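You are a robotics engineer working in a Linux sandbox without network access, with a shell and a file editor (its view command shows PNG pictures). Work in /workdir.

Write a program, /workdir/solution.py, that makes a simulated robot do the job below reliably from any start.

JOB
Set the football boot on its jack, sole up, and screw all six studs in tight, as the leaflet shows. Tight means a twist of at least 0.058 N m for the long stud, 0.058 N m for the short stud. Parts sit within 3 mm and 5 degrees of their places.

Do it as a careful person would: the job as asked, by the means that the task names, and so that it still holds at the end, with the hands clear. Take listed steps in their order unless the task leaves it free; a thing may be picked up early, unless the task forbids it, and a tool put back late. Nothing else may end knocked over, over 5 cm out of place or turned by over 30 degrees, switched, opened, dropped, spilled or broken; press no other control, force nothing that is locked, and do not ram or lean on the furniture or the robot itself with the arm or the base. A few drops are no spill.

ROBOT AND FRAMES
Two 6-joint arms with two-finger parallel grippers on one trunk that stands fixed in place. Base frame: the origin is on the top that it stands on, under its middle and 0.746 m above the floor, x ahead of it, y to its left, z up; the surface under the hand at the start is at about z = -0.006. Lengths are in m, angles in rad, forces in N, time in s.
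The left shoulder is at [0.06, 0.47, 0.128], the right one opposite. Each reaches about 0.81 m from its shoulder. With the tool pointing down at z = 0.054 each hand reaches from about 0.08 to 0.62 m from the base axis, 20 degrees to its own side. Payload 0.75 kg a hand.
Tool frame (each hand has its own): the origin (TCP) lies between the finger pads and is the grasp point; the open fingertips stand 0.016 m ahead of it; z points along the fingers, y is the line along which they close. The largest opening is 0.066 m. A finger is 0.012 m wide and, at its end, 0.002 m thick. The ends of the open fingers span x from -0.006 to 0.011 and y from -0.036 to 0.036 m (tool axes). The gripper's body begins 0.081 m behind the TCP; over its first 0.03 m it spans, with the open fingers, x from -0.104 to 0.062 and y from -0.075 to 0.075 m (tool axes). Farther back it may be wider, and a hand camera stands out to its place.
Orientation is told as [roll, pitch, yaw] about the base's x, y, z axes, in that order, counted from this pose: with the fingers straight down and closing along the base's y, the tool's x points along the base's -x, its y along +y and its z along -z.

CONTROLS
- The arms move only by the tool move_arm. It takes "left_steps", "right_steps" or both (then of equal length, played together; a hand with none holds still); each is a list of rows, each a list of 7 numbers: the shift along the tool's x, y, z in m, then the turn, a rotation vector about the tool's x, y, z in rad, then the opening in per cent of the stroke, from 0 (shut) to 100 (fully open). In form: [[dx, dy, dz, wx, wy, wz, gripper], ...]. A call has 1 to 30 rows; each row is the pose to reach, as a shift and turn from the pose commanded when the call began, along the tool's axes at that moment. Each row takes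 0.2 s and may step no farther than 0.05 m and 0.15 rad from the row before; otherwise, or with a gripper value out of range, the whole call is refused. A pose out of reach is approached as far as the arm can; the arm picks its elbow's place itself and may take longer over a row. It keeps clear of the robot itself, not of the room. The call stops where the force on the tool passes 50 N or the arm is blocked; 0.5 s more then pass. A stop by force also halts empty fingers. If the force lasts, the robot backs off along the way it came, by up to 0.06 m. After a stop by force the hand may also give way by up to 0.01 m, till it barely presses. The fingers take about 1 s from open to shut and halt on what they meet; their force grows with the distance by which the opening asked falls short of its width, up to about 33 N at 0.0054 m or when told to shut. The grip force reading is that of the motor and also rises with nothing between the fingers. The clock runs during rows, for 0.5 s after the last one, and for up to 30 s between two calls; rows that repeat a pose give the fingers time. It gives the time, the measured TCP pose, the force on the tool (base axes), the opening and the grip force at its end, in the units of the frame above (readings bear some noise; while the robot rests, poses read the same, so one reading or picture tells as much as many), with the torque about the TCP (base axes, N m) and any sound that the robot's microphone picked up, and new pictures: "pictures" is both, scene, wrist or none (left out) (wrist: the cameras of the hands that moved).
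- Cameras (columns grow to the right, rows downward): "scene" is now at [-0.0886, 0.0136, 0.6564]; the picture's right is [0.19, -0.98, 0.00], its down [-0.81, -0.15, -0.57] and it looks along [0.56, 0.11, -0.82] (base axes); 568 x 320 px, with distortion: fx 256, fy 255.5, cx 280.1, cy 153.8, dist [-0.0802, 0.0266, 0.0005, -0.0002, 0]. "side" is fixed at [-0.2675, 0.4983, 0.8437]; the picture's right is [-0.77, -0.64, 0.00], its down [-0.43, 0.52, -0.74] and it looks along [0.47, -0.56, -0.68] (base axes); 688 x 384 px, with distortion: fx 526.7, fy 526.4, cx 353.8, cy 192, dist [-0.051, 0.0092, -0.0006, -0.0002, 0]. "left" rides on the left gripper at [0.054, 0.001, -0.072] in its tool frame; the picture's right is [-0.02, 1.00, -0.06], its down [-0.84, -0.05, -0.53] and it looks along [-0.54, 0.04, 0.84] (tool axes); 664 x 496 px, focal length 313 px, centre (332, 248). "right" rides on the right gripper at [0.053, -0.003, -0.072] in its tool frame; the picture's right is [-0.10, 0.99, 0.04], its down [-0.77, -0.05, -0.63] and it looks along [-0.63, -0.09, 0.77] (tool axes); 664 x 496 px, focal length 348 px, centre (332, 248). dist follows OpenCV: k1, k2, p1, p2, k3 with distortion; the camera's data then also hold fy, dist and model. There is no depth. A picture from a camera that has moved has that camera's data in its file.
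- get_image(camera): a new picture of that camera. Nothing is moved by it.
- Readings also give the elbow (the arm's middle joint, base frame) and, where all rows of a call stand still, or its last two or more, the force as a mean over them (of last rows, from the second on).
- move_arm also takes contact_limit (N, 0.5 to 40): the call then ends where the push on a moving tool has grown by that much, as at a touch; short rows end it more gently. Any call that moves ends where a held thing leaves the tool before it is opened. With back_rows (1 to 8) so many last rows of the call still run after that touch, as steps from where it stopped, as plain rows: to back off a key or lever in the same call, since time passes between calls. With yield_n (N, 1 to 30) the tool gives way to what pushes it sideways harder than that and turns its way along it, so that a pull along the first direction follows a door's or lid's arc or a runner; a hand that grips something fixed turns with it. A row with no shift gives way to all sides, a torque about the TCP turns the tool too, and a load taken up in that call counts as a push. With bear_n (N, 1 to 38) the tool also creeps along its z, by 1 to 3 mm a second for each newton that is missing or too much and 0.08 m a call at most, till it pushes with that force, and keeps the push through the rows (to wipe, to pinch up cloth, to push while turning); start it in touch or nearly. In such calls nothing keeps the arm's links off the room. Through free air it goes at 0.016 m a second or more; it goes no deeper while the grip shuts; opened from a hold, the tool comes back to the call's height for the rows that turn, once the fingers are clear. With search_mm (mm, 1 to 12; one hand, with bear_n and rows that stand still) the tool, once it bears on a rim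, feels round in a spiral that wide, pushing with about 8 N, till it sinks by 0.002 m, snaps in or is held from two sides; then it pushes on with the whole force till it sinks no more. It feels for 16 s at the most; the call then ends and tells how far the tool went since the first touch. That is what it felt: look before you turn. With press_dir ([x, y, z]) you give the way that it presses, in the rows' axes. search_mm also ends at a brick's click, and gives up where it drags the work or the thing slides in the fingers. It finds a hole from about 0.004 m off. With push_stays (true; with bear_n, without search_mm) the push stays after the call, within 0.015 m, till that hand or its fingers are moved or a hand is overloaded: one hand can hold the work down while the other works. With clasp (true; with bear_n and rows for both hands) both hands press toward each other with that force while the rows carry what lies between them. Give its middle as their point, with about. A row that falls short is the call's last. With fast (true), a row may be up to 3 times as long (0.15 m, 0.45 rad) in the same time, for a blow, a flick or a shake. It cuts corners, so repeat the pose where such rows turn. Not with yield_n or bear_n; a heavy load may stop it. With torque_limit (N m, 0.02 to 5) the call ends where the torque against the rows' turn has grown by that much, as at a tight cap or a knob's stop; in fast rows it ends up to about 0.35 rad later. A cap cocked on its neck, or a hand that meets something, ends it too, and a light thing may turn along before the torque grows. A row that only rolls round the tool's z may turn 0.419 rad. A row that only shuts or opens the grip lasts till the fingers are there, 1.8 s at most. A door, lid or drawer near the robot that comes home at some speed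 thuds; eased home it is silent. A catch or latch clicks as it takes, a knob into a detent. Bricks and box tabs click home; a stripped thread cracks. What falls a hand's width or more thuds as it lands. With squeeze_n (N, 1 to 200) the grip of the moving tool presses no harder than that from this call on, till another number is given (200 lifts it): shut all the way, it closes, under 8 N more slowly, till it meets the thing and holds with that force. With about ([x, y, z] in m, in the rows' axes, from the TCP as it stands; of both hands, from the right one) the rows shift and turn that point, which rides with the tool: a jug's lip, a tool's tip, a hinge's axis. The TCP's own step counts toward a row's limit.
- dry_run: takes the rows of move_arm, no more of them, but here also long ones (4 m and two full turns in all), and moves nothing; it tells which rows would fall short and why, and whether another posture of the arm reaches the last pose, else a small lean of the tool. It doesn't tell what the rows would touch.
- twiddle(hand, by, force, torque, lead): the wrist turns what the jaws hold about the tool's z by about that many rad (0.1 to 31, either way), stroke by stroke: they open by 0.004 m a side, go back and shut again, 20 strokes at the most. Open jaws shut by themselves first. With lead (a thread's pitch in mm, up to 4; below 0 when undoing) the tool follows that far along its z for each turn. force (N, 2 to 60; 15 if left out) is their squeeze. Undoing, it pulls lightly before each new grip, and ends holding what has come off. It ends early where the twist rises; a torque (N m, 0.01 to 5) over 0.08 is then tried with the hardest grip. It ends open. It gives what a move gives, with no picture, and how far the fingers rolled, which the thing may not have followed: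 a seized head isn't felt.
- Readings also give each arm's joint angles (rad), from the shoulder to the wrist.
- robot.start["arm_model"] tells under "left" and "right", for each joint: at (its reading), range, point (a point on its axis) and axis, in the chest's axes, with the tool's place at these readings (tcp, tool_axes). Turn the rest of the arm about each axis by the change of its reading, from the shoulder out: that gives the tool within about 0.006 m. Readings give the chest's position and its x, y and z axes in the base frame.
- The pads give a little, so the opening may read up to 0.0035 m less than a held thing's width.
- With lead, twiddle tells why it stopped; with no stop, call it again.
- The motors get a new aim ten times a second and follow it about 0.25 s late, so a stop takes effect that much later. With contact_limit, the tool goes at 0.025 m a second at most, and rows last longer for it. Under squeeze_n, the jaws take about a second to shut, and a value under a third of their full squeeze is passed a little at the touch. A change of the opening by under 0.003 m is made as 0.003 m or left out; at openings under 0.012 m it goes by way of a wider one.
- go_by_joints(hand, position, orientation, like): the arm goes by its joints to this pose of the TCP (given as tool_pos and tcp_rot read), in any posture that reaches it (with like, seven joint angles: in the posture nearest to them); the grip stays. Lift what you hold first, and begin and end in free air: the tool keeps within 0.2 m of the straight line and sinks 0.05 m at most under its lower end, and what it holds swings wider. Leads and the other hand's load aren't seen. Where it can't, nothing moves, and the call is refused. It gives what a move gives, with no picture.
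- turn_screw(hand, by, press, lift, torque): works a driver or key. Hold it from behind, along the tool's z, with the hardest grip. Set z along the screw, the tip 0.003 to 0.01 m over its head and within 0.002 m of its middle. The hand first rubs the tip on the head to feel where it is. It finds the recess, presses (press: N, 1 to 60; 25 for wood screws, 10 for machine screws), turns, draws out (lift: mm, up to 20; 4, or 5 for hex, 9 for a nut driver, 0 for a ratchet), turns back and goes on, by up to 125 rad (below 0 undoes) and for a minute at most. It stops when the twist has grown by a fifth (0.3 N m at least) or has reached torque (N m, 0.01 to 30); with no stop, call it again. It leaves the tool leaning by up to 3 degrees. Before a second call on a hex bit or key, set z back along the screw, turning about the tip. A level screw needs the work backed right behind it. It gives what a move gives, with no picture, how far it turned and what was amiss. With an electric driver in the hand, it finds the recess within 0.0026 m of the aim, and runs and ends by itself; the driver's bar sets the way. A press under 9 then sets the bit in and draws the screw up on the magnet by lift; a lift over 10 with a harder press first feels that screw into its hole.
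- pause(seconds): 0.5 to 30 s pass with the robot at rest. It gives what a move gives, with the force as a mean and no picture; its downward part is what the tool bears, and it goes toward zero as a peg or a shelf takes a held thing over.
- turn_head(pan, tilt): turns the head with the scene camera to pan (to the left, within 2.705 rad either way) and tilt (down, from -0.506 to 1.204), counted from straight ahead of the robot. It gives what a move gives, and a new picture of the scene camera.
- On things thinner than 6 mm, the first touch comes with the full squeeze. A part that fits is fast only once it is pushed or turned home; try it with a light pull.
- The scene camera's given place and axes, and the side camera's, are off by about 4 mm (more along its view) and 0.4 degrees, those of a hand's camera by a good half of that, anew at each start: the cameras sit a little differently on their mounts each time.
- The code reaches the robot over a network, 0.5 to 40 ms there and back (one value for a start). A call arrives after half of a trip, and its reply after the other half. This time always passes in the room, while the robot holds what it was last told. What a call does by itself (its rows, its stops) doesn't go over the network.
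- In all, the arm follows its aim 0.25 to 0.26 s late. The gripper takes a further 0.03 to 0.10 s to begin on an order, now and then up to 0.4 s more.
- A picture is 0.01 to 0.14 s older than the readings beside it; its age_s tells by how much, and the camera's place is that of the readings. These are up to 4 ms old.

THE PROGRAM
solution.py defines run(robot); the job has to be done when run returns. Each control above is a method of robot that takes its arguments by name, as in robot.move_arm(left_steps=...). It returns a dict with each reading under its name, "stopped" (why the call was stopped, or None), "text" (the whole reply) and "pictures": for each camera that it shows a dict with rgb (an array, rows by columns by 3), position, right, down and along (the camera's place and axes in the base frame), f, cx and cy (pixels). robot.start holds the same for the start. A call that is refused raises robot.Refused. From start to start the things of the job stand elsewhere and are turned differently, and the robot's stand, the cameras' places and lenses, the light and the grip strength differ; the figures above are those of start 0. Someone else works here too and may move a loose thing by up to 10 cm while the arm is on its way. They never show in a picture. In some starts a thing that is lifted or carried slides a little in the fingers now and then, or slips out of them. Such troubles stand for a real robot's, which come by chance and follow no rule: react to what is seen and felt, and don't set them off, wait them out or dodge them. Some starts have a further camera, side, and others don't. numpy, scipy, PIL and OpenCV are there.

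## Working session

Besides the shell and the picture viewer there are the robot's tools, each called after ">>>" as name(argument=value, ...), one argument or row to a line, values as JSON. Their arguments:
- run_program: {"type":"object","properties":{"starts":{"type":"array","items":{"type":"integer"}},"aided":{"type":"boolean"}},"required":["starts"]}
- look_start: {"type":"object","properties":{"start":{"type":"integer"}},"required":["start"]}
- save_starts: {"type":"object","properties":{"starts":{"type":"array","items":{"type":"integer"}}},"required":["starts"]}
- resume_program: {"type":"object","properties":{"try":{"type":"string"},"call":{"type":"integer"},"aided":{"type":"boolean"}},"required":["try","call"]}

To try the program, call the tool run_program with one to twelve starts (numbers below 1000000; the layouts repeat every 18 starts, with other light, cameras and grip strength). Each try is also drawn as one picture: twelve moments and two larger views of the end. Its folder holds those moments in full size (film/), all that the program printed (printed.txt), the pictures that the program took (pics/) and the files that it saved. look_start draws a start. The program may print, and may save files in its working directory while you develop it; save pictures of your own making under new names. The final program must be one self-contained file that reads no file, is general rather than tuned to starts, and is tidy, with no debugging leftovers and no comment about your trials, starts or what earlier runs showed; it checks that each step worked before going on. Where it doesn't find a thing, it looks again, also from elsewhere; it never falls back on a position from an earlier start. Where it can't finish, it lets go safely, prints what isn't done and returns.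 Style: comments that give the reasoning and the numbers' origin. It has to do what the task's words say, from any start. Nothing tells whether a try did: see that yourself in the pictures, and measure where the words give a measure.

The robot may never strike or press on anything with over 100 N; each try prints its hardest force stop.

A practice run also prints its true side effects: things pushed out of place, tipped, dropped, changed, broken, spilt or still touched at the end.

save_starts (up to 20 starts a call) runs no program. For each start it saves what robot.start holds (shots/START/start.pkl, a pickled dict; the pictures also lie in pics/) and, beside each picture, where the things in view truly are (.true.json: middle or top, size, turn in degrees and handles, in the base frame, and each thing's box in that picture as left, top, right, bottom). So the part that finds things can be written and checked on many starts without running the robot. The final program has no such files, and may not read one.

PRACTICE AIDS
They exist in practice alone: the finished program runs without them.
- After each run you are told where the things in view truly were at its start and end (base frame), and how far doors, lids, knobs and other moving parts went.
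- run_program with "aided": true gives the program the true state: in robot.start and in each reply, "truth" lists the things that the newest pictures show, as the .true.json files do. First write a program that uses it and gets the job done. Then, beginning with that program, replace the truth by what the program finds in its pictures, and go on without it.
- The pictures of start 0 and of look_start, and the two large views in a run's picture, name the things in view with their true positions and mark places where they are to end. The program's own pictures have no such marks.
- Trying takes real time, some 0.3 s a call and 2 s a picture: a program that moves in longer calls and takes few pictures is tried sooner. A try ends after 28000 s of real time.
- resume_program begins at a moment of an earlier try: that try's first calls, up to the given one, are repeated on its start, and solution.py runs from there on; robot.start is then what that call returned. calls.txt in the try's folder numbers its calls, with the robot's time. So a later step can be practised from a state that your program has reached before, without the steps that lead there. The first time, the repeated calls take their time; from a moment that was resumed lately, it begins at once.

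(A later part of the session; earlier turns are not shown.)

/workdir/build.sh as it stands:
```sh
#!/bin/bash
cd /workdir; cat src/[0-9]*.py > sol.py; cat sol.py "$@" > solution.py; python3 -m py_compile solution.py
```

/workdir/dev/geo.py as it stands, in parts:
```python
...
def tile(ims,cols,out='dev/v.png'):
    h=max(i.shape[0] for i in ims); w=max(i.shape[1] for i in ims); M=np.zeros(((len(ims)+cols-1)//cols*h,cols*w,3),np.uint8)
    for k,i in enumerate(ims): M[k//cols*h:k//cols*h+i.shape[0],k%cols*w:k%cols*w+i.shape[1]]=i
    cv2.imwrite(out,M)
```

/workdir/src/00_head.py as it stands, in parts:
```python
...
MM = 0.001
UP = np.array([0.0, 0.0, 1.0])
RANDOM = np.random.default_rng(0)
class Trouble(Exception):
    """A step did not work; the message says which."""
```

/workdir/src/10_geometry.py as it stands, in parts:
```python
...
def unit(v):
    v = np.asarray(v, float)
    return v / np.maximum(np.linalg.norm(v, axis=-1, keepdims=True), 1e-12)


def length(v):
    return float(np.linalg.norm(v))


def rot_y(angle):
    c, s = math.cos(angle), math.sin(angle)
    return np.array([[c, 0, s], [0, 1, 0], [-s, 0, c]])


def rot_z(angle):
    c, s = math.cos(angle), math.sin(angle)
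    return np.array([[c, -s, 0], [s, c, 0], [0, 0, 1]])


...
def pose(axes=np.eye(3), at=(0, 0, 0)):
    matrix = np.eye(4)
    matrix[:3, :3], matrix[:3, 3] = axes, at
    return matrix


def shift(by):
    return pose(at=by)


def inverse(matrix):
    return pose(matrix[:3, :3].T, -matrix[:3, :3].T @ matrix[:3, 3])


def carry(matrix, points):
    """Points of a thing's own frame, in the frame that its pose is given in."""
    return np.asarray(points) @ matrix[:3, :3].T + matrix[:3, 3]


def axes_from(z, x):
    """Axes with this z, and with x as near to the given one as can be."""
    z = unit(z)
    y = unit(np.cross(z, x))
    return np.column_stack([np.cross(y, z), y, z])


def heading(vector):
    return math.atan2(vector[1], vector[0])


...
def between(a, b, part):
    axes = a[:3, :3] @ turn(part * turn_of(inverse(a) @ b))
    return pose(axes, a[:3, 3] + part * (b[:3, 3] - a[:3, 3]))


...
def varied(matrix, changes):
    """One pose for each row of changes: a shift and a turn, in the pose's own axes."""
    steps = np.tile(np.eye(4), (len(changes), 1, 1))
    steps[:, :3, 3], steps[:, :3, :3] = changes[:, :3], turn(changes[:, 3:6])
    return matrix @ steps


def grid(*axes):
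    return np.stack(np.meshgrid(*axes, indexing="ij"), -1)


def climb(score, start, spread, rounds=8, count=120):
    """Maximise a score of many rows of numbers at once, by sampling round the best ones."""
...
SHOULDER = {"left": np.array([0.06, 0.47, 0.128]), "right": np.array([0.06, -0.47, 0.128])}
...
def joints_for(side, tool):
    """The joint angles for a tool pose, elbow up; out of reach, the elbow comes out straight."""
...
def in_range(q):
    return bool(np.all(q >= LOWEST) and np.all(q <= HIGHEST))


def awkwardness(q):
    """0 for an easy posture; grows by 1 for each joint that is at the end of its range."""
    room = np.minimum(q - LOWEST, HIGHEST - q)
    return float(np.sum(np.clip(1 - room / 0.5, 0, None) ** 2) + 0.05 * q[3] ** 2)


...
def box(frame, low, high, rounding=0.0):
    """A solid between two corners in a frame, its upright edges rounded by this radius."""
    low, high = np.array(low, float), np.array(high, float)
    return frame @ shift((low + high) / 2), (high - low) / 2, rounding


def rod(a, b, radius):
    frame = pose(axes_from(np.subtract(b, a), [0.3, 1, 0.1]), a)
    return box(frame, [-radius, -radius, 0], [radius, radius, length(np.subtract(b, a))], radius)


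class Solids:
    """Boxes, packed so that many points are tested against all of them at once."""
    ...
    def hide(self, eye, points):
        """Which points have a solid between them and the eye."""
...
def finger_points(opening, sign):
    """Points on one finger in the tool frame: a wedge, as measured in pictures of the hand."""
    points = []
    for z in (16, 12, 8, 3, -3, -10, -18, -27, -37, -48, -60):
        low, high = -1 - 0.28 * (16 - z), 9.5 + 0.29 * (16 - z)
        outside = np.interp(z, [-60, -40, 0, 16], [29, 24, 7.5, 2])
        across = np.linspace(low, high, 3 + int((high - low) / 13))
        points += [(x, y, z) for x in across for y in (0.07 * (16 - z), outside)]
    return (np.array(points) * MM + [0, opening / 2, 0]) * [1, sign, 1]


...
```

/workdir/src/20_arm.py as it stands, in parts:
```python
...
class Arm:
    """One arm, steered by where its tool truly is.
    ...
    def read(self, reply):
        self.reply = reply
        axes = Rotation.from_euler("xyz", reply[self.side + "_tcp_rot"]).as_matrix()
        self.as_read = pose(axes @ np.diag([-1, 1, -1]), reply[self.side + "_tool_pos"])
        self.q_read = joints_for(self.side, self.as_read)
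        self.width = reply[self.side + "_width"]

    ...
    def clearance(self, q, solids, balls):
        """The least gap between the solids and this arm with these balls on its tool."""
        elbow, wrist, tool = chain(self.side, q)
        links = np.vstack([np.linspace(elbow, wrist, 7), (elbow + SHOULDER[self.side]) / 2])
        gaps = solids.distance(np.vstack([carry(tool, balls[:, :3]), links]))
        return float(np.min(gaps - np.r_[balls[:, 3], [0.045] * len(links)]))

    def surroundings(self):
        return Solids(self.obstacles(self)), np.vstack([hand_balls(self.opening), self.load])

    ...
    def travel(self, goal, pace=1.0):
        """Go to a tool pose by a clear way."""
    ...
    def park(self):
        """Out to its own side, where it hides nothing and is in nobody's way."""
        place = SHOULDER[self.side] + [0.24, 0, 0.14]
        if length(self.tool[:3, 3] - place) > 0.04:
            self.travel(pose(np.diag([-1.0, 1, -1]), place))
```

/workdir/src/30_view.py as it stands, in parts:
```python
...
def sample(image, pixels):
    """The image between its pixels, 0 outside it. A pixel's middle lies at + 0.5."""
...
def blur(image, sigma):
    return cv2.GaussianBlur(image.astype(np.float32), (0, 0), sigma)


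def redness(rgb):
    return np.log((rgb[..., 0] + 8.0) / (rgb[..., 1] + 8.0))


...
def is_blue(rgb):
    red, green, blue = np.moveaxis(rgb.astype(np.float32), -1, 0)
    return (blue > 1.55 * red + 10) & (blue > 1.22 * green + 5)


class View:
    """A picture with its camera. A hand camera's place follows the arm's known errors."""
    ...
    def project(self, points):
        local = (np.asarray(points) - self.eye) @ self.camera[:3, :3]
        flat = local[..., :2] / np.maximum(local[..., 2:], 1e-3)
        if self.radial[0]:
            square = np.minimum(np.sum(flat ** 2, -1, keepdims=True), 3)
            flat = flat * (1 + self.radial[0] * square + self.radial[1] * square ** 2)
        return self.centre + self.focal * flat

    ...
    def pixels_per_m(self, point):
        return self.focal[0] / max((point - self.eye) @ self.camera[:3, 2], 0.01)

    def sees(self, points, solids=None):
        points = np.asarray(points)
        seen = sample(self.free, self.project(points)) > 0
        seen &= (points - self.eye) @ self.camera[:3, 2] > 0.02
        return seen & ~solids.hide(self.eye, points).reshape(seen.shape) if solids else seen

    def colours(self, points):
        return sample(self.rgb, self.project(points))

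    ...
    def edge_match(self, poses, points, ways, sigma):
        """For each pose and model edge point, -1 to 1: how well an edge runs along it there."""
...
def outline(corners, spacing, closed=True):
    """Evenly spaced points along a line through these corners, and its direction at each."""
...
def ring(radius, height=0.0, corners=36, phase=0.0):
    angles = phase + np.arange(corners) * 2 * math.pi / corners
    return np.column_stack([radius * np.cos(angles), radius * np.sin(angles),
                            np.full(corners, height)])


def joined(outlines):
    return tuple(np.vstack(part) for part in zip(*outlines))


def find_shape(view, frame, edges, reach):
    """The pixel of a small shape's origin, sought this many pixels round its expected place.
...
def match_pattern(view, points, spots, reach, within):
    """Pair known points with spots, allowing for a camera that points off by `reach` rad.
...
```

```bash
cd /workdir; python3 - <<'E'
s=open('src/10_geometry.py').read()
s=s.replace('''        low, high = -1 - 0.28 * (16 - z), 9.5 + 0.29 * (16 - z)
        outside = np.interp(z, [-60, -40, 0, 16], [29, 24, 7.5, 2])''','''        low, high = -2 - 0.36 * (16 - z), 7.7 + 0.27 * (16 - z)
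        outside = np.interp(z, [-60, -40, 0, 16], [29, 24, 7.8, 2.3])''').replace("(0.07 * (16 - z), outside)","(0.1 * min(16 - z, 40), outside)")
open('src/10_geometry.py','w').write(s)
E
cat > src/40_bench.py <<'E'
# ------------------------------------------------------------ jack and rack
# Sizes are in mm, measured in calibrated pictures of a set whose rack holes are 49 mm apart.
# Jack, rack, boot and studs share one scale, which is found with the calibration.
# The jack's frame: on the table under the middle of its plate, x toward the toe cradle.

PLATE, RACK = (93, 53, 9.8), (42, 73.5, 15.7)       # half length, half width, height
BOLTS = np.array([(x, y, 12.5) for x in (-78.3, 78.3) for y in (-39.2, 39.2)])
RACK_HOLES = np.array([(x, y, RACK[2]) for x in (-24.5, 24.5) for y in (-49, 0, 49)])
PIN = np.array([-48.5, -0.5, 47.5])                 # the pin's tip
SEAT = 30.0                                         # height of the shoulder under the pin
# The leaflet, in m: an A3 sheet that leans back from its lower edge.
SHEET = np.array([(0, -0.21, 0), (0, 0.21, 0), (0.134, 0.21, 0.265), (0.134, -0.21, 0.265)])


def flat_poses(rows, height):
    """Level poses from rows of x, y and heading."""
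    zero = np.zeros(len(rows))
    return varied(np.eye(4), np.column_stack([rows[:, :2], zero + height, zero, zero, rows[:, 2]]))


def mean_under(view, image, poses, points):
    places = points @ poses[:, :3, :3].transpose(0, 2, 1) + poses[:, None, :3, 3]
    return sample(image.astype(np.float32), view.project(places)).mean(1)


def rim(size, wider):
    x, y = size[0] + wider, size[1] + wider
    return outline([(x, y, size[2]), (-x, y, size[2]), (-x, -y, size[2]), (x, -y, size[2])],
                   10)[0] * MM


def warmth(rgb, table):
    """0 on the table, toward 1 on wood, whatever the colour cast."""
    def warm(colour):
        return redness(colour) + np.log((colour[..., 0] + 8.0) / (colour[..., 2] + 8.0))
    return np.clip((warm(rgb) - warm(table)) / 0.7, 0, 1)


def table_colour(view):
    places = grid(np.arange(0.08, 0.42, 0.01), np.arange(-0.35, 0.35, 0.01), [0]).reshape(-1, 3)
    seen = view.sees(places)
    return np.median(view.colours(places[seen]) if seen.any() else view.rgb[0], 0)


def fingertip_edges(opening):
    """The outline of both fingertips as the hand's own camera sees it."""
    lines = [((-7.1, 1.5, 2), (-2, 0, 16)), ((-2, 0, 16), (7.7, 0, 16)),
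             ((7.7, 2.3, 16), (11.3, 7.05, 2))]
    return joined(outline((np.array(line) * MM + [0, opening / 2, 0]) * [1, sign, 1], MM, False)
                  for line in lines for sign in (1, -1))


def fingertip_offset(view):
    """How far the camera truly sits from its given place, told by the open fingertips."""
    edges, tool = fingertip_edges(view.width), view.camera @ inverse(view.bracket)

    def score(offsets, sigma=0.7):
        poses = varied(tool, np.column_stack([offsets, 0 * offsets]))
        return view.edge_match(poses, *edges, sigma).mean(1)

    offsets = grid(*[np.arange(-8, 8.1) * MM] * 3).reshape(-1, 3)
    best, _ = climb(lambda rows: score(rows, 1.5), offsets[np.argmax(score(offsets, 2.5))], [MM] * 3)
    return -climb(score, best, [0.3 * MM] * 3)[0]


class Bench:
    """Where jack, rack and leaflet stand; and the arms' errors, which are solved with them."""

    # What each unknown may be expected to be off by: an arm's errors, then `numbers`.
    ARM_SPREAD = np.array([0.03, 0.015, 0.02, 0.06, 0.06, 0.08, 0.015, 0.015]
                          + [0.00025] * 3 + [0.005] * 3)
    SPREAD = np.array([0.012, 0.012, 0.006, 0.03, 0.04, 0.012, 0.003, 0.01])

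    def __init__(self, arms):
        self.arms = arms
        self.numbers = self.guess = None    # jack x, y, z, heading; scale; rack x, y, heading
        self.leaflet = None
        self.sightings = {}                 # view: {landmark's index: pixel}
        self.camera_offsets = {arm: [] for arm in arms}

    @staticmethod
    def frames(numbers):
        jack = pose(rot_z(numbers[3]), numbers[:3])
        return jack, jack @ pose(rot_z(numbers[7]), [numbers[5], numbers[6], 0])

    jack = property(lambda self: self.frames(self.numbers)[0])
    rack = property(lambda self: self.frames(self.numbers)[1])
    table = property(lambda self: self.numbers[2])
    mm = property(lambda self: self.numbers[4] * MM)    # one of the model's mm, in m

    def landmarks(self, numbers):
        """The six rack holes, then the four bolts."""
        jack, rack = self.frames(numbers)
        mm = numbers[4] * MM
        return np.vstack([carry(rack, RACK_HOLES * mm), carry(jack, BOLTS * mm)])

    def ground(self, points):
        """The height of what lies under these points: table, plate or rack."""
        height = np.full(np.shape(points)[:-1], self.table)
        for frame, size in ((self.jack, PLATE), (self.rack, RACK)):
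            local = np.abs(carry(inverse(frame), points)[..., :2]) / self.mm
            height = np.where((local < size[:2]).all(-1), self.table + size[2] * self.mm, height)
        return height

    def solids(self):
        base = np.eye(4)
        # The trunk with its leaning mast, and the arms' feet.
        solids = [box(base, [-0.06, -0.06, 0], [0.06, 0.06, 0.1], 0.06),
                  rod([0, 0, 0.05], [-0.15, 0, 0.45], 0.04)]
        for shoulder in SHOULDER.values():
            solids += [box(shift(shoulder), [-0.22, -0.115, -0.14], [0.125, 0.115, -0.105]),
                       box(shift(shoulder), [-0.09, -0.09, -0.14], [0.09, 0.09, 0.04], 0.09)]
        if self.numbers is None:
            return solids + [box(base, [-1, -1, -1], [1, 1, 0.02]),
                             box(base, [0.05, -0.35, 0], [0.8, 0.4, 0.12])]
        solids.append(box(base, [-1, -1, -1], [1, 1, self.table]))
        if self.leaflet is not None:
            sheet = self.leaflet @ pose(axes_from(SHEET[3] - SHEET[0], [1, 0, 0]))
            solids += [box(sheet, [-0.006, -0.218, 0], [0.03, 0.218, 0.305]),
                       box(self.leaflet, [0.05, -0.218, 0], [0.2, 0.218, 0.1]),
                       box(self.leaflet, [0.1, -0.218, 0], [0.2, 0.218, 0.21])]
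        jack, mm = self.jack, self.mm
        parts = [(jack, (-PLATE[0], -PLATE[1], -9), PLATE, 14),
                 (self.rack, (-RACK[0], -RACK[1], -9), RACK, 6),
                 (jack, (50, -17, 0), (63, 6, 64), 0),          # the cradle's post,
                 (jack, (52, -50, 62), (64, 40, 71), 0),        # its bar
                 (jack, (52, -50, 62), (64, -43, 101), 0),      # and its cheeks
                 (jack, (52, 33, 62), (64, 40, 101), 0)]
        cone = jack @ shift(PIN * [1, 1, 0] * mm)
        parts += [(cone, (-radius, -radius, 0), (radius, radius, top), radius)
                  for radius, top in ((20, 15), (17, 22), (14, SEAT), (4, PIN[2]))]
        return solids + [box(frame, np.array(low) * mm, np.array(high) * mm, rounding * mm)
                         for frame, low, high, rounding in parts]

    def find_roughly(self, view):
        """Jack and rack in the head's picture: a dark slab with a wooden one beside it."""
        table = table_colour(view)
        wood = warmth(view.rgb, table)
        dark = np.clip(2 * np.log((table[1] + 8) / (view.rgb[..., 1] + 8.0)), -0.5, 1)
        dark *= (1 - wood) * ~is_blue(view.rgb)

        def slab(image, size, rows, width):
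            poses = flat_poses(rows, -0.005)
            return (mean_under(view, image, poses, rim(size, -width))
                    - mean_under(view, image, poses, rim(size, width)))

        rows = grid(np.arange(0.08, 0.56, 0.015), np.arange(-0.45, 0.45, 0.015),
                    np.arange(0, math.pi, 0.2)).reshape(-1, 3)
        rack, rack_fit = climb(lambda rows: slab(wood, RACK, rows, 3) + slab(wood, RACK, rows, 7),
                               rows[np.argmax(slab(wood, RACK, rows, 14))], [0.007, 0.007, 0.1], 12)
        rows = np.array([(*(rack[:2] - apart * rot_z(way)[:2, 0]), way)
                         for way in (rack[2], rack[2] - math.pi)
                         for apart in np.arange(0.14, 0.3, 0.005)])
        jack, jack_fit = climb(lambda rows: slab(dark, PLATE, rows, 4) + slab(dark, PLATE, rows, 8),
                               rows[np.argmax(slab(dark, PLATE, rows, 10))], [0.004, 0.004, 0.02])
        if rack_fit < 0.7 or jack_fit < 0.2:
            return False
        self.guess = np.array([*jack[:2], -0.005, jack[2], 0.98, length((rack - jack)[:2]), 0, 0])
        self.numbers = self.guess.copy()
        return True

    def find_leaflet(self, view):
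        """The leaflet in the head's picture: far more red light than the green table gives."""
        white = np.clip(np.log((view.rgb[..., 0] + 8.0) / (table_colour(view)[0] + 8)) / 0.45, 0, 1)
        edge = outline(SHEET, 0.025)[0]
        outward = unit(edge - SHEET.mean(0))

        def score(rows, width):
            poses = flat_poses(rows, self.table)
            return (mean_under(view, white, poses, edge - width * outward)
                    - mean_under(view, white, poses, edge + width * outward))

        rows = grid(np.arange(0.24, 0.7, 0.02), np.arange(-0.4, 0.4, 0.02),
                    np.arange(-0.9, 0.9, 0.1)).reshape(-1, 3)
        starts = rows[np.argsort(-score(rows, 0.02))[:4]]
        best, fit = max((climb(lambda rows: score(rows, 0.004) + score(rows, 0.01), start,
                               [0.012, 0.012, 0.05], 10) for start in starts), key=lambda r: r[1])
        if fit > 0.6:
            self.leaflet = flat_poses(best[None], self.table)[0]
        return fit > 0.6

    def note_holes(self, view, reach):
        """Pick the rack's holes out of a picture whose camera may point well off."""
        holes = self.landmarks(self.numbers)[:6]
        radius = 2.5 * MM * view.pixels_per_m(holes.mean(0))
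        wood = blur(warmth(view.rgb, table_colour(view)), 3 * radius)
        spots = view.spots(-np.log(view.rgb[..., 0] + 20.0), radius * np.array([0.6, 0.9, 1.3]),
                           np.where(wood > 0.6, 0.08, np.inf))
        pairs = match_pattern(view, holes, spots, reach, 3 + 25 * reach)
        # The pattern, slid on by one hole, would still match four.
        if len(pairs) >= 5:
            self.sightings[view] = pairs
            self.camera_offsets[view.arm].append(fingertip_offset(view))
        return len(pairs) >= 5

    def note_landmarks(self, view, reach, solids):
        """Find each landmark exactly, within this many pixels of where it is expected."""
        view.place(view.arm.errors)
        shapes = [ring(2.55)] * 6 + [ring(5.3, corners=6, phase=math.pi / 2)] * 4
        places = self.landmarks(self.numbers)
        found = {}
        for index, (place, shape) in enumerate(zip(places, shapes)):
            if view.sees(place + ring(5, 0.5, 6) * MM, solids).all():
                pixel, fit = find_shape(view, pose(self.jack[:3, :3], place),
                                        outline(shape * self.mm, 0.7 * MM), reach)
                if fit > 0.36:
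                    found[index] = pixel
        self.sightings[view] = found

    def misses(self, view, errors, places):
        view.place(errors)
        seen = self.sightings[view]
        # A bolt's shiny head is found less exactly than a hole.
        weights = np.where(np.array(list(seen)) < 6, 1, 0.5)[:, None]
        return (weights * (view.project(places[list(seen)]) - list(seen.values()))).ravel()

    def solve(self, rounds=4):
        """Adjust the arms' errors and the bench to all sightings; gives the median miss in px."""
        spread = np.r_[np.tile(self.ARM_SPREAD, 2), self.SPREAD]
        prior = np.r_[np.zeros(28), self.guess]
        for k, arm in enumerate(self.arms):
            if self.camera_offsets[arm]:
                prior[14 * k + 8:14 * k + 11] = np.median(self.camera_offsets[arm], 0)
        x = np.r_[self.arms[0].errors, self.arms[1].errors, self.numbers]
        # The fingertips fix where the camera is as seen from them, 0.1 m along its view, so
        # a turn of the camera has to come with the matching shift.
        mixing = np.eye(36)
        for k in (0, 14):
            mixing[k + 8:k + 11, k + 11:k + 14] = np.cross(np.eye(3), [-0.05, 0, 0.085]).T
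        weighted = mixing / spread[:, None]
        for count in range(rounds):
            normal, slope, all_misses = weighted.T @ weighted, weighted.T @ weighted @ (x - prior), []
            places = self.landmarks(x[28:])
            nudged = [self.landmarks(x[28:] + 1e-5 * step) for step in np.eye(8)]
            for view in filter(self.sightings.get, self.sightings):
                own = 14 * self.arms.index(view.arm) + np.arange(14)
                columns = [self.misses(view, x[own] + 1e-5 * step, places) for step in np.eye(14)]
                columns += [self.misses(view, x[own], others) for others in nudged]
                miss = self.misses(view, x[own], places)
                jacobian, used = (np.array(columns) - miss).T / 1e-5, np.r_[own, 28:36]
                # Good sightings agree to 0.3 px; wild ones lose their weight round by round.
                weights = 1 / 0.3 ** 2 / (1 + (miss / max(0.7, 20 / 5 ** count)) ** 2)
                normal[np.ix_(used, used)] += jacobian.T @ (weights[:, None] * jacobian)
                slope[used] += jacobian.T @ (weights * miss)
                all_misses += list(np.abs(miss))
            x = x - np.linalg.solve(normal, slope)
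        self.arms[0].errors, self.arms[1].errors, self.numbers = x[:14], x[14:28], x[28:]
        for view in self.sightings:
            view.place(view.arm.errors)
        return float(np.median(all_misses)) if all_misses else math.inf


E
cat > src/70_job.py <<'E'
# -------------------------------------------------------------- the workshop

class Workshop:
    """The robot, all that it knows of the things before it, and its ways of looking."""

    def __init__(self, robot):
        self.robot = robot
        self.left, self.right = self.arms = [Arm(robot, side, self.obstacles)
                                             for side in ("left", "right")]
        self.brackets = {arm: View(robot.start["pictures"][arm.side], arm).bracket
                         for arm in self.arms}
        self.bench = Bench(self.arms)
        self.boot = None        # the boot's pose while it rests somewhere
        self.studs = []

    def other(self, arm):
        return self.left if arm is self.right else self.right

    def furniture(self):
        boot = [] if self.boot is None else boot_solids(self.boot, self.bench.mm)
        return self.bench.solids() + boot

    def obstacles(self, arm, but=None):
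        studs = [stud.solid() for stud in self.studs if stud is not but]
        return self.furniture() + studs + self.other(arm).solids()

    def picture(self, arm):
        return View(self.robot.get_image(camera=arm.side)["pictures"][arm.side], arm)

    def overview(self, pan=0.0, tilt=0.98):
        return View(self.robot.turn_head(pan=pan, tilt=tilt)["pictures"]["scene"])

    def viewpoints(self, arm, target, distances, slant, count=500, toward=-UP):
        """Reachable tool poses, with their joints, from which the camera has the target a
        little beyond its fingertips, looking at most `slant` off the given direction."""
        eye = self.brackets[arm][:3, 3]
        sight = axes_from([0.005, 0, 0.02] - eye, [1, 0, 0])
        middle = axes_from(toward, [1, 0.1, 0.1])
        found = []
        for _ in range(count):
            side, spin = RANDOM.uniform(-math.pi, math.pi, 2)
            looking = middle @ rot_z(side) @ rot_y(slant * RANDOM.uniform() ** 0.7) @ rot_z(spin)
            tool = pose(looking @ sight.T, target - RANDOM.uniform(*distances) * looking[:, 2])
            tool = tool @ shift(-eye)
            q = joints_for(arm.side, tool)
            if in_range(q):
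                found.append((tool, q))
        return found

    def in_sight(self, arm, tool, points, solids):
        """Which points the hand's camera would see from this tool pose, fingers open."""
        camera = tool @ self.brackets[arm]
        x, y, z = carry(inverse(camera), points).T
        # Above the fingertips the whole width is free, below them only the gap.
        framed = (np.abs(y) < 0.58 * z) & (np.abs(x) < np.where(y < -0.25 * z, 0.8, 0.25) * z)
        return framed & ~solids.hide(camera[:3, 3], points)

    def calibrate(self, arm, wanted=6):
        """Look at holes and bolts from very different postures and solve for the arm's errors."""
        bench, taken, views = self.bench, [], []
        for attempt in range(wanted + 6):
            marks = bench.landmarks(bench.numbers) + MM * UP
            solids, balls = arm.surroundings()

            def worth(choice):
                tool, q = choice
                seen = self.in_sight(arm, tool, marks, solids)
                novelty = min((length((q - other) * [2, 2, 1.5, 1, 1, 0.5]) for other in taken),
                              default=-length(q - arm.q))
                return 3 * seen[:6].all() + 0.2 * seen.sum() + novelty - awkwardness(q)

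            choices = [choice for part in (0.15, 0.35, 0.5) for choice in self.viewpoints(
                arm, between(bench.rack, bench.jack, part)[:3, 3], (0.2, 0.4), 0.85)]
            # Till it is calibrated, the hand may be 15 mm and 8 degrees from where it is read.
            tool, q = next((choice for choice in sorted(choices, key=worth, reverse=True)
                            if arm.clearance(choice[1], solids, balls) > arm.margin + 0.015),
                           (None, None))
            if tool is None:
                continue
            arm.travel(tool)
            taken.append(q)
            view = self.picture(arm)
            if bench.note_holes(view, 0.2 if len(views) < 2 else 0.08):
                bench.solve()
                holes = bench.sightings[view]
                bench.note_landmarks(view, 12, solids)
                bench.sightings[view] = holes | bench.sightings[view]
                bench.solve()
                views.append(view)
            if len(views) == wanted:
                arm.margin = 0.015
                return views
        raise Trouble(f"the {arm.side} hand's camera does not make out the rack's holes")

    def get_bearings(self):
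        """Find jack, rack and leaflet and calibrate both arms; gives the pictures taken."""
        for arm in self.arms:
            arm.park()
        for pan, tilt in ((0, 0.98), (-0.3, 0.9), (0.3, 1.05)):
            overview = self.overview(pan, tilt)
            if self.bench.find_roughly(overview) and self.bench.find_leaflet(overview):
                break
        if self.bench.numbers is None:
            raise Trouble("jack and rack are not to be seen")
        views = []
        for arm in (self.right, self.left):
            self.other(arm).park()
            views += self.calibrate(arm)
        for reach in (6, 2):
            for view in views:
                self.bench.note_landmarks(view, reach, Solids(self.furniture()))
            miss = self.bench.solve(6)
        if miss > 0.8:
            raise Trouble("the arms' calibration does not agree with the pictures")
        return views + [overview]


E
cat > dev/dbg.py <<'E'

# ---- development only
import pickle, time, traceback, sys
np.set_printoptions(precision=2,suppress=True,linewidth=200)
_LOG=open('log.txt','w'); _T0=time.time(); _PICS=[]; _N=[0]; TRUTH=[None]
def say(*a): print('%4d %4.0f'%(_N[0],time.time()-_T0),*a,file=_LOG,flush=True)
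class Spy:
    def __init__(s,r): s.r=r; s.start=r.start; s.Refused=r.Refused; TRUTH[0]=r.start.get('truth')
    def __getattr__(s,n):
        def f(**k):
            r=getattr(s.r,n)(**k); _N[0]+=1
            if r.get('truth'): TRUTH[0]=r['truth']
            ex=[l for l in r['text'].split('\n') if not l.startswith(('left_','right_','chest','head','time','truth','taken','pictures','scene','left:','right:')) and 'joints allow' not in l]
            if ex and n!='get_image': say('   !',n,ex)
            return r
        return f
_vi=View.__init__
def _vinit(s,picture,arm=None):
    _vi(s,picture,arm); s.no=len(_PICS); cv2.imwrite('v%03d.png'%s.no,s.rgb[...,::-1])
    _PICS.append(dict(pic={k:v for k,v in picture.items() if k!='rgb'},side=arm and arm.side,reply=arm and {k:v for k,v in arm.reply.items() if k not in('pictures','truth')},errors=arm and arm.errors.copy(),truth=TRUTH[0],call=_N[0]))
View.__init__=_vinit
def near(p,name=''):
    if not TRUTH[0]: return None
    t=min([t for t in TRUTH[0] if name in t['name']],key=lambda t:length(np.array(t['centre'])-p)); return t['name'][:5],t['centre'],t['yaw'],t['tilt']
def dump(w,name='state.pkl'):
    pickle.dump(dict(pics=_PICS,errors=[a.errors for a in w.arms],numbers=w.bench.numbers,guess=w.bench.guess,leaflet=w.bench.leaflet,boot=w.boot,brackets=[w.brackets[a] for a in w.arms],
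        sight={v.no:s for v,s in w.bench.sightings.items()},offs=[w.bench.camera_offsets[a] for a in w.arms],studs=[dict(s.__dict__) for s in w.studs]),open(name,'wb'))
E
cat > dev/e5.py <<'E'
def run(robot):
    w=Workshop(Spy(robot))
    try:
        views=w.get_bearings()
        say('miss',w.bench.solve(),w.bench.numbers*1e3,w.bench.guess*1e3); say('leaflet',carry(w.bench.leaflet,[0.0965,0,0])*1e3,np.degrees(heading(w.bench.leaflet[:3,0]))-90)
        for a in w.arms: say(a.side,a.errors*1e3,np.array(w.bench.camera_offsets[a]).std(0)*1e3)
        say([list(s) for s in w.bench.sightings.values()])
    except Exception: say(traceback.format_exc())
    dump(w)
E
./build.sh dev/dbg.py dev/e5.py
```

```text
(no output)
```

>>> run_program(
  starts=[0,3,5],
  aided=true,
)

```text
start 0: the program ran to its end; ended at 90 s after 33 calls; force stops 0; side effects: none; picture: runs/007_start0/film.png
truly, at the start (base frame, m): football boot middle [0.278, 0.18, 0.034], turned -162.0 degrees; long stud middle [0.246, -0.271, 0.002], turned -180.0 degrees; long stud middle [0.353, -0.266, 0.002], turned 103.0 degrees; short stud middle [0.303, 0.022, 0.011], turned 146.0 degrees; short stud middle [0.208, -0.091, 0.002], turned 4.0 degrees; short stud middle [0.258, -0.304, 0.002], turned -148.0 degrees; short stud middle [0.328, -0.309, 0.002], turned -128.0 degrees; leaflet middle [0.494, -0.037, 0.127], turned -77.0 degrees
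truly, at the end (base frame, m): football boot middle [0.278, 0.18, 0.034], turned -162.0 degrees; long stud middle [0.246, -0.271, 0.002], turned -180.0 degrees; long stud middle [0.353, -0.266, 0.002], turned 103.0 degrees; short stud middle [0.303, 0.022, 0.011], turned 146.0 degrees; short stud middle [0.208, -0.091, 0.002], turned 4.0 degrees; short stud middle [0.258, -0.304, 0.002], turned -148.0 degrees; short stud middle [0.328, -0.309, 0.002], turned -128.0 degrees; leaflet middle [0.494, -0.037, 0.127], turned -77.0 degrees

start 3: the program ran to its end; ended at 92 s after 34 calls; force stops 0; side effects: none; picture: runs/007_start3/film.png
truly, at the start (base frame, m): football boot middle [0.241, 0.068, 0.035], turned -172.0 degrees; long stud middle [0.208, -0.017, 0.004], turned 18.0 degrees; long stud middle [0.294, -0.23, 0.004], turned 125.0 degrees; short stud middle [0.348, -0.079, 0.004], turned -94.0 degrees; short stud middle [0.35, -0.211, 0.004], turned -153.0 degrees; short stud middle [0.343, -0.126, 0.004], turned -113.0 degrees; short stud middle [0.125, -0.242, 0.004], turned 139.0 degrees
truly, at the end (base frame, m): football boot middle [0.241, 0.068, 0.035], turned -172.0 degrees; long stud middle [0.208, -0.017, 0.004], turned 18.0 degrees; long stud middle [0.294, -0.23, 0.004], turned 125.0 degrees; short stud middle [0.348, -0.079, 0.004], turned -94.0 degrees; short stud middle [0.35, -0.211, 0.004], turned -153.0 degrees; short stud middle [0.343, -0.126, 0.004], turned -113.0 degrees; short stud middle [0.125, -0.242, 0.004], turned 139.0 degrees; leaflet middle [0.551, -0.174, 0.129], turned -99.0 degrees

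start 5: the program ran to its end; ended at 103 s after 36 calls; force stops 0; side effects: none; picture: runs/007_start5/film.png
truly, at the start (base frame, m): football boot middle [0.266, 0.287, 0.04], turned -173.0 degrees; long stud middle [0.381, 0.026, 0.007], turned 169.0 degrees; long stud middle [0.189, 0.123, 0.017], turned 45.0 degrees; short stud middle [0.126, -0.032, 0.007], turned 146.0 degrees; short stud middle [0.265, 0.103, 0.017], turned 157.0 degrees; short stud middle [0.16, -0.157, 0.007], turned -97.0 degrees; short stud middle [0.208, 0.093, 0.017], turned -9.0 degrees
truly, at the end (base frame, m): football boot middle [0.266, 0.287, 0.04], turned -173.0 degrees; long stud middle [0.381, 0.026, 0.007], turned 169.0 degrees; long stud middle [0.189, 0.123, 0.017], turned 45.0 degrees; short stud middle [0.126, -0.032, 0.007], turned 146.0 degrees; short stud middle [0.265, 0.103, 0.017], turned 157.0 degrees; short stud middle [0.16, -0.157, 0.007], turned -97.0 degrees; short stud middle [0.208, 0.093, 0.017], turned -9.0 degrees; leaflet middle [0.537, 0.082, 0.132], turned -80.0 degrees
```

```bash
cd /workdir; cat runs/007*/log.txt | cut -c1-420
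```

```text
  33   65 miss 0.16832498654326855 [  262.63   -13.08    -5.5  -1321.41   997.17   190.49     1.31     5.88] [  264.37   -17.76    -5.   -1358.07   980.     180.59     0.       0.  ]
  33   65 leaflet [497.55 -38.73  -5.  ] -76.69841852886891
  33   65 left [ -5.55  -1.16  -0.12  32.17  33.58 -47.27 -23.24 -12.4    0.21   1.09  -2.7   -4.31  -2.81   3.74] [0.14 0.23 0.11]
  33   65 right [ 33.87  -0.34   7.57 -64.86 -19.59 -96.96   5.64  -7.04  -0.25   0.84  -1.5    1.38   5.41   1.96] [0.26 0.07 0.17]
  33   65 [[0, 1, 2, 3, 4, 5, 9], [0, 1, 2, 3, 4, 5, 9], [0, 1, 2, 3, 4, 5], [0, 1, 2, 4, 5, 9], [0, 1, 2, 3, 4, 5, 6, 8, 9], [0, 1, 2, 3, 4, 5, 9], [0, 1, 3, 4, 5, 6], [0, 1, 2, 3, 4, 5, 6, 7], [0, 1, 2, 3, 4, 5, 6, 7, 9], [0, 1, 2, 3, 4, 5, 6, 7], [0, 1, 2, 3, 4, 5, 6], [0, 1, 2, 3, 4, 5, 6]]
  34   66 miss 0.1290953116995439 [  267.68   -96.12    -3.68 -1815.45   957.96   189.69     0.68    -0.31] [  270.5    -84.31    -5.   -1828.32   980.     183.42     0.       0.  ]
  34   66 leaflet [ 562.7  -164.65   -5.  ] -99.68844287426565
  34   66 left [  5.01  -1.45  -3.34 -22.26  -6.28  -0.7   19.63 -10.4    0.06   0.93   0.98   1.4    5.45  -5.86] [0.18 0.15 0.06]
  34   66 right [ -7.05   1.3    1.25  10.82  -1.88 -37.34   5.18   1.66   1.03   0.45  -2.78  -0.82  -0.87   1.93] [0.14 0.11 0.1 ]
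  34   66 [[0, 1, 2, 3, 4, 5, 8], [0, 1, 2, 3, 4, 5, 9], [0, 1, 2, 3, 4, 5, 8], [0, 1, 2, 3, 4, 5, 6], [0, 1, 2, 3, 4, 5], [0, 1, 2, 3, 4, 5, 6, 8, 9], [0, 1, 2, 3, 4, 5, 6], [0, 1, 2, 3, 4, 5], [0, 1, 2, 3, 4, 5, 6], [0, 1, 2, 3, 4, 5, 7, 8], [0, 1, 2, 3, 4, 5, 6, 7, 8], [0, 1, 2, 3, 4, 5, 9]]
  36   72 miss 0.13598521976778954 [  231.18    75.44    -0.66 -1398.64  1013.96   190.04     0.65    -1.71] [  213.24    75.11    -5.   -1435.74   980.     179.38     0.       0.  ]
  36   72 leaflet [531.12  85.58  -5.  ] -80.27153535736602
  36   72 left [  0.41   1.31  -7.04  20.82  -1.88  25.36  -1.7  -10.82  -0.92  -2.84   3.5   -1.59  -6.56  -4.64] [0.14 0.17 0.11]
  36   72 right [ 13.5    1.99   3.79 -11.65 -55.4  -74.61  16.84  10.03   0.59   2.75  -1.29   8.57   5.38  -8.64] [0.09 0.16 0.14]
  36   72 [[0, 1, 2, 3, 4, 5, 8], [0, 1, 2, 3, 4, 5, 9], [0, 1, 2, 3, 4, 5], [0, 1, 2, 3, 4, 5, 8, 9], [0, 1, 2, 3, 4, 5, 9], [0, 1, 2, 3, 4, 5, 8], [0, 1, 3, 4, 5, 6, 7], [0, 1, 2, 3, 4, 5], [0, 1, 2, 3, 4, 5, 6, 8, 9], [0, 1, 2, 3, 4, 5, 6, 8, 9], [0, 1, 2, 3, 4, 5, 6, 7, 8], [0, 1, 2, 3, 4, 5, 6, 7, 9]]
```

```bash
cd /workdir && ls && cat build.sh && wc -l src/* dev/*
```

```text
__pycache__
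build.sh
dev
pics
runs
shots
sol.py
solution.py
src
start0
#!/bin/bash
cd /workdir; cat src/[0-9]*.py > sol.py; cat sol.py "$@" > solution.py; python3 -m py_compile solution.py
      20 src/00_head.py
     220 src/10_geometry.py
     206 src/20_arm.py
     203 src/30_view.py
     252 src/40_bench.py
     117 src/70_job.py
       0 dev/__pycache__
       1 dev/cal0.pkl
      27 dev/dbg.py
      23 dev/e1.py
      24 dev/e2.py
      40 dev/e3.py
      30 dev/e4.py
       9 dev/e5.py
      15 dev/f2.py
      63 dev/fit1.py
      21 dev/g1.py
      12 dev/g2.py
      30 dev/geo.py
      51 dev/lib0.py
      34 dev/lib1.py
      18 dev/m.py
      19 dev/mont.py
      20 dev/s1.py
   14723 dev/scene0.png
   14283 dev/scene1.png
   15930 dev/scene2.png
      31 dev/sfm.py
      32 dev/t1.py
    7008 dev/v.png
    8720 dev/v2.png
   62182 totalwc: dev/__pycache__: Is a directory
```

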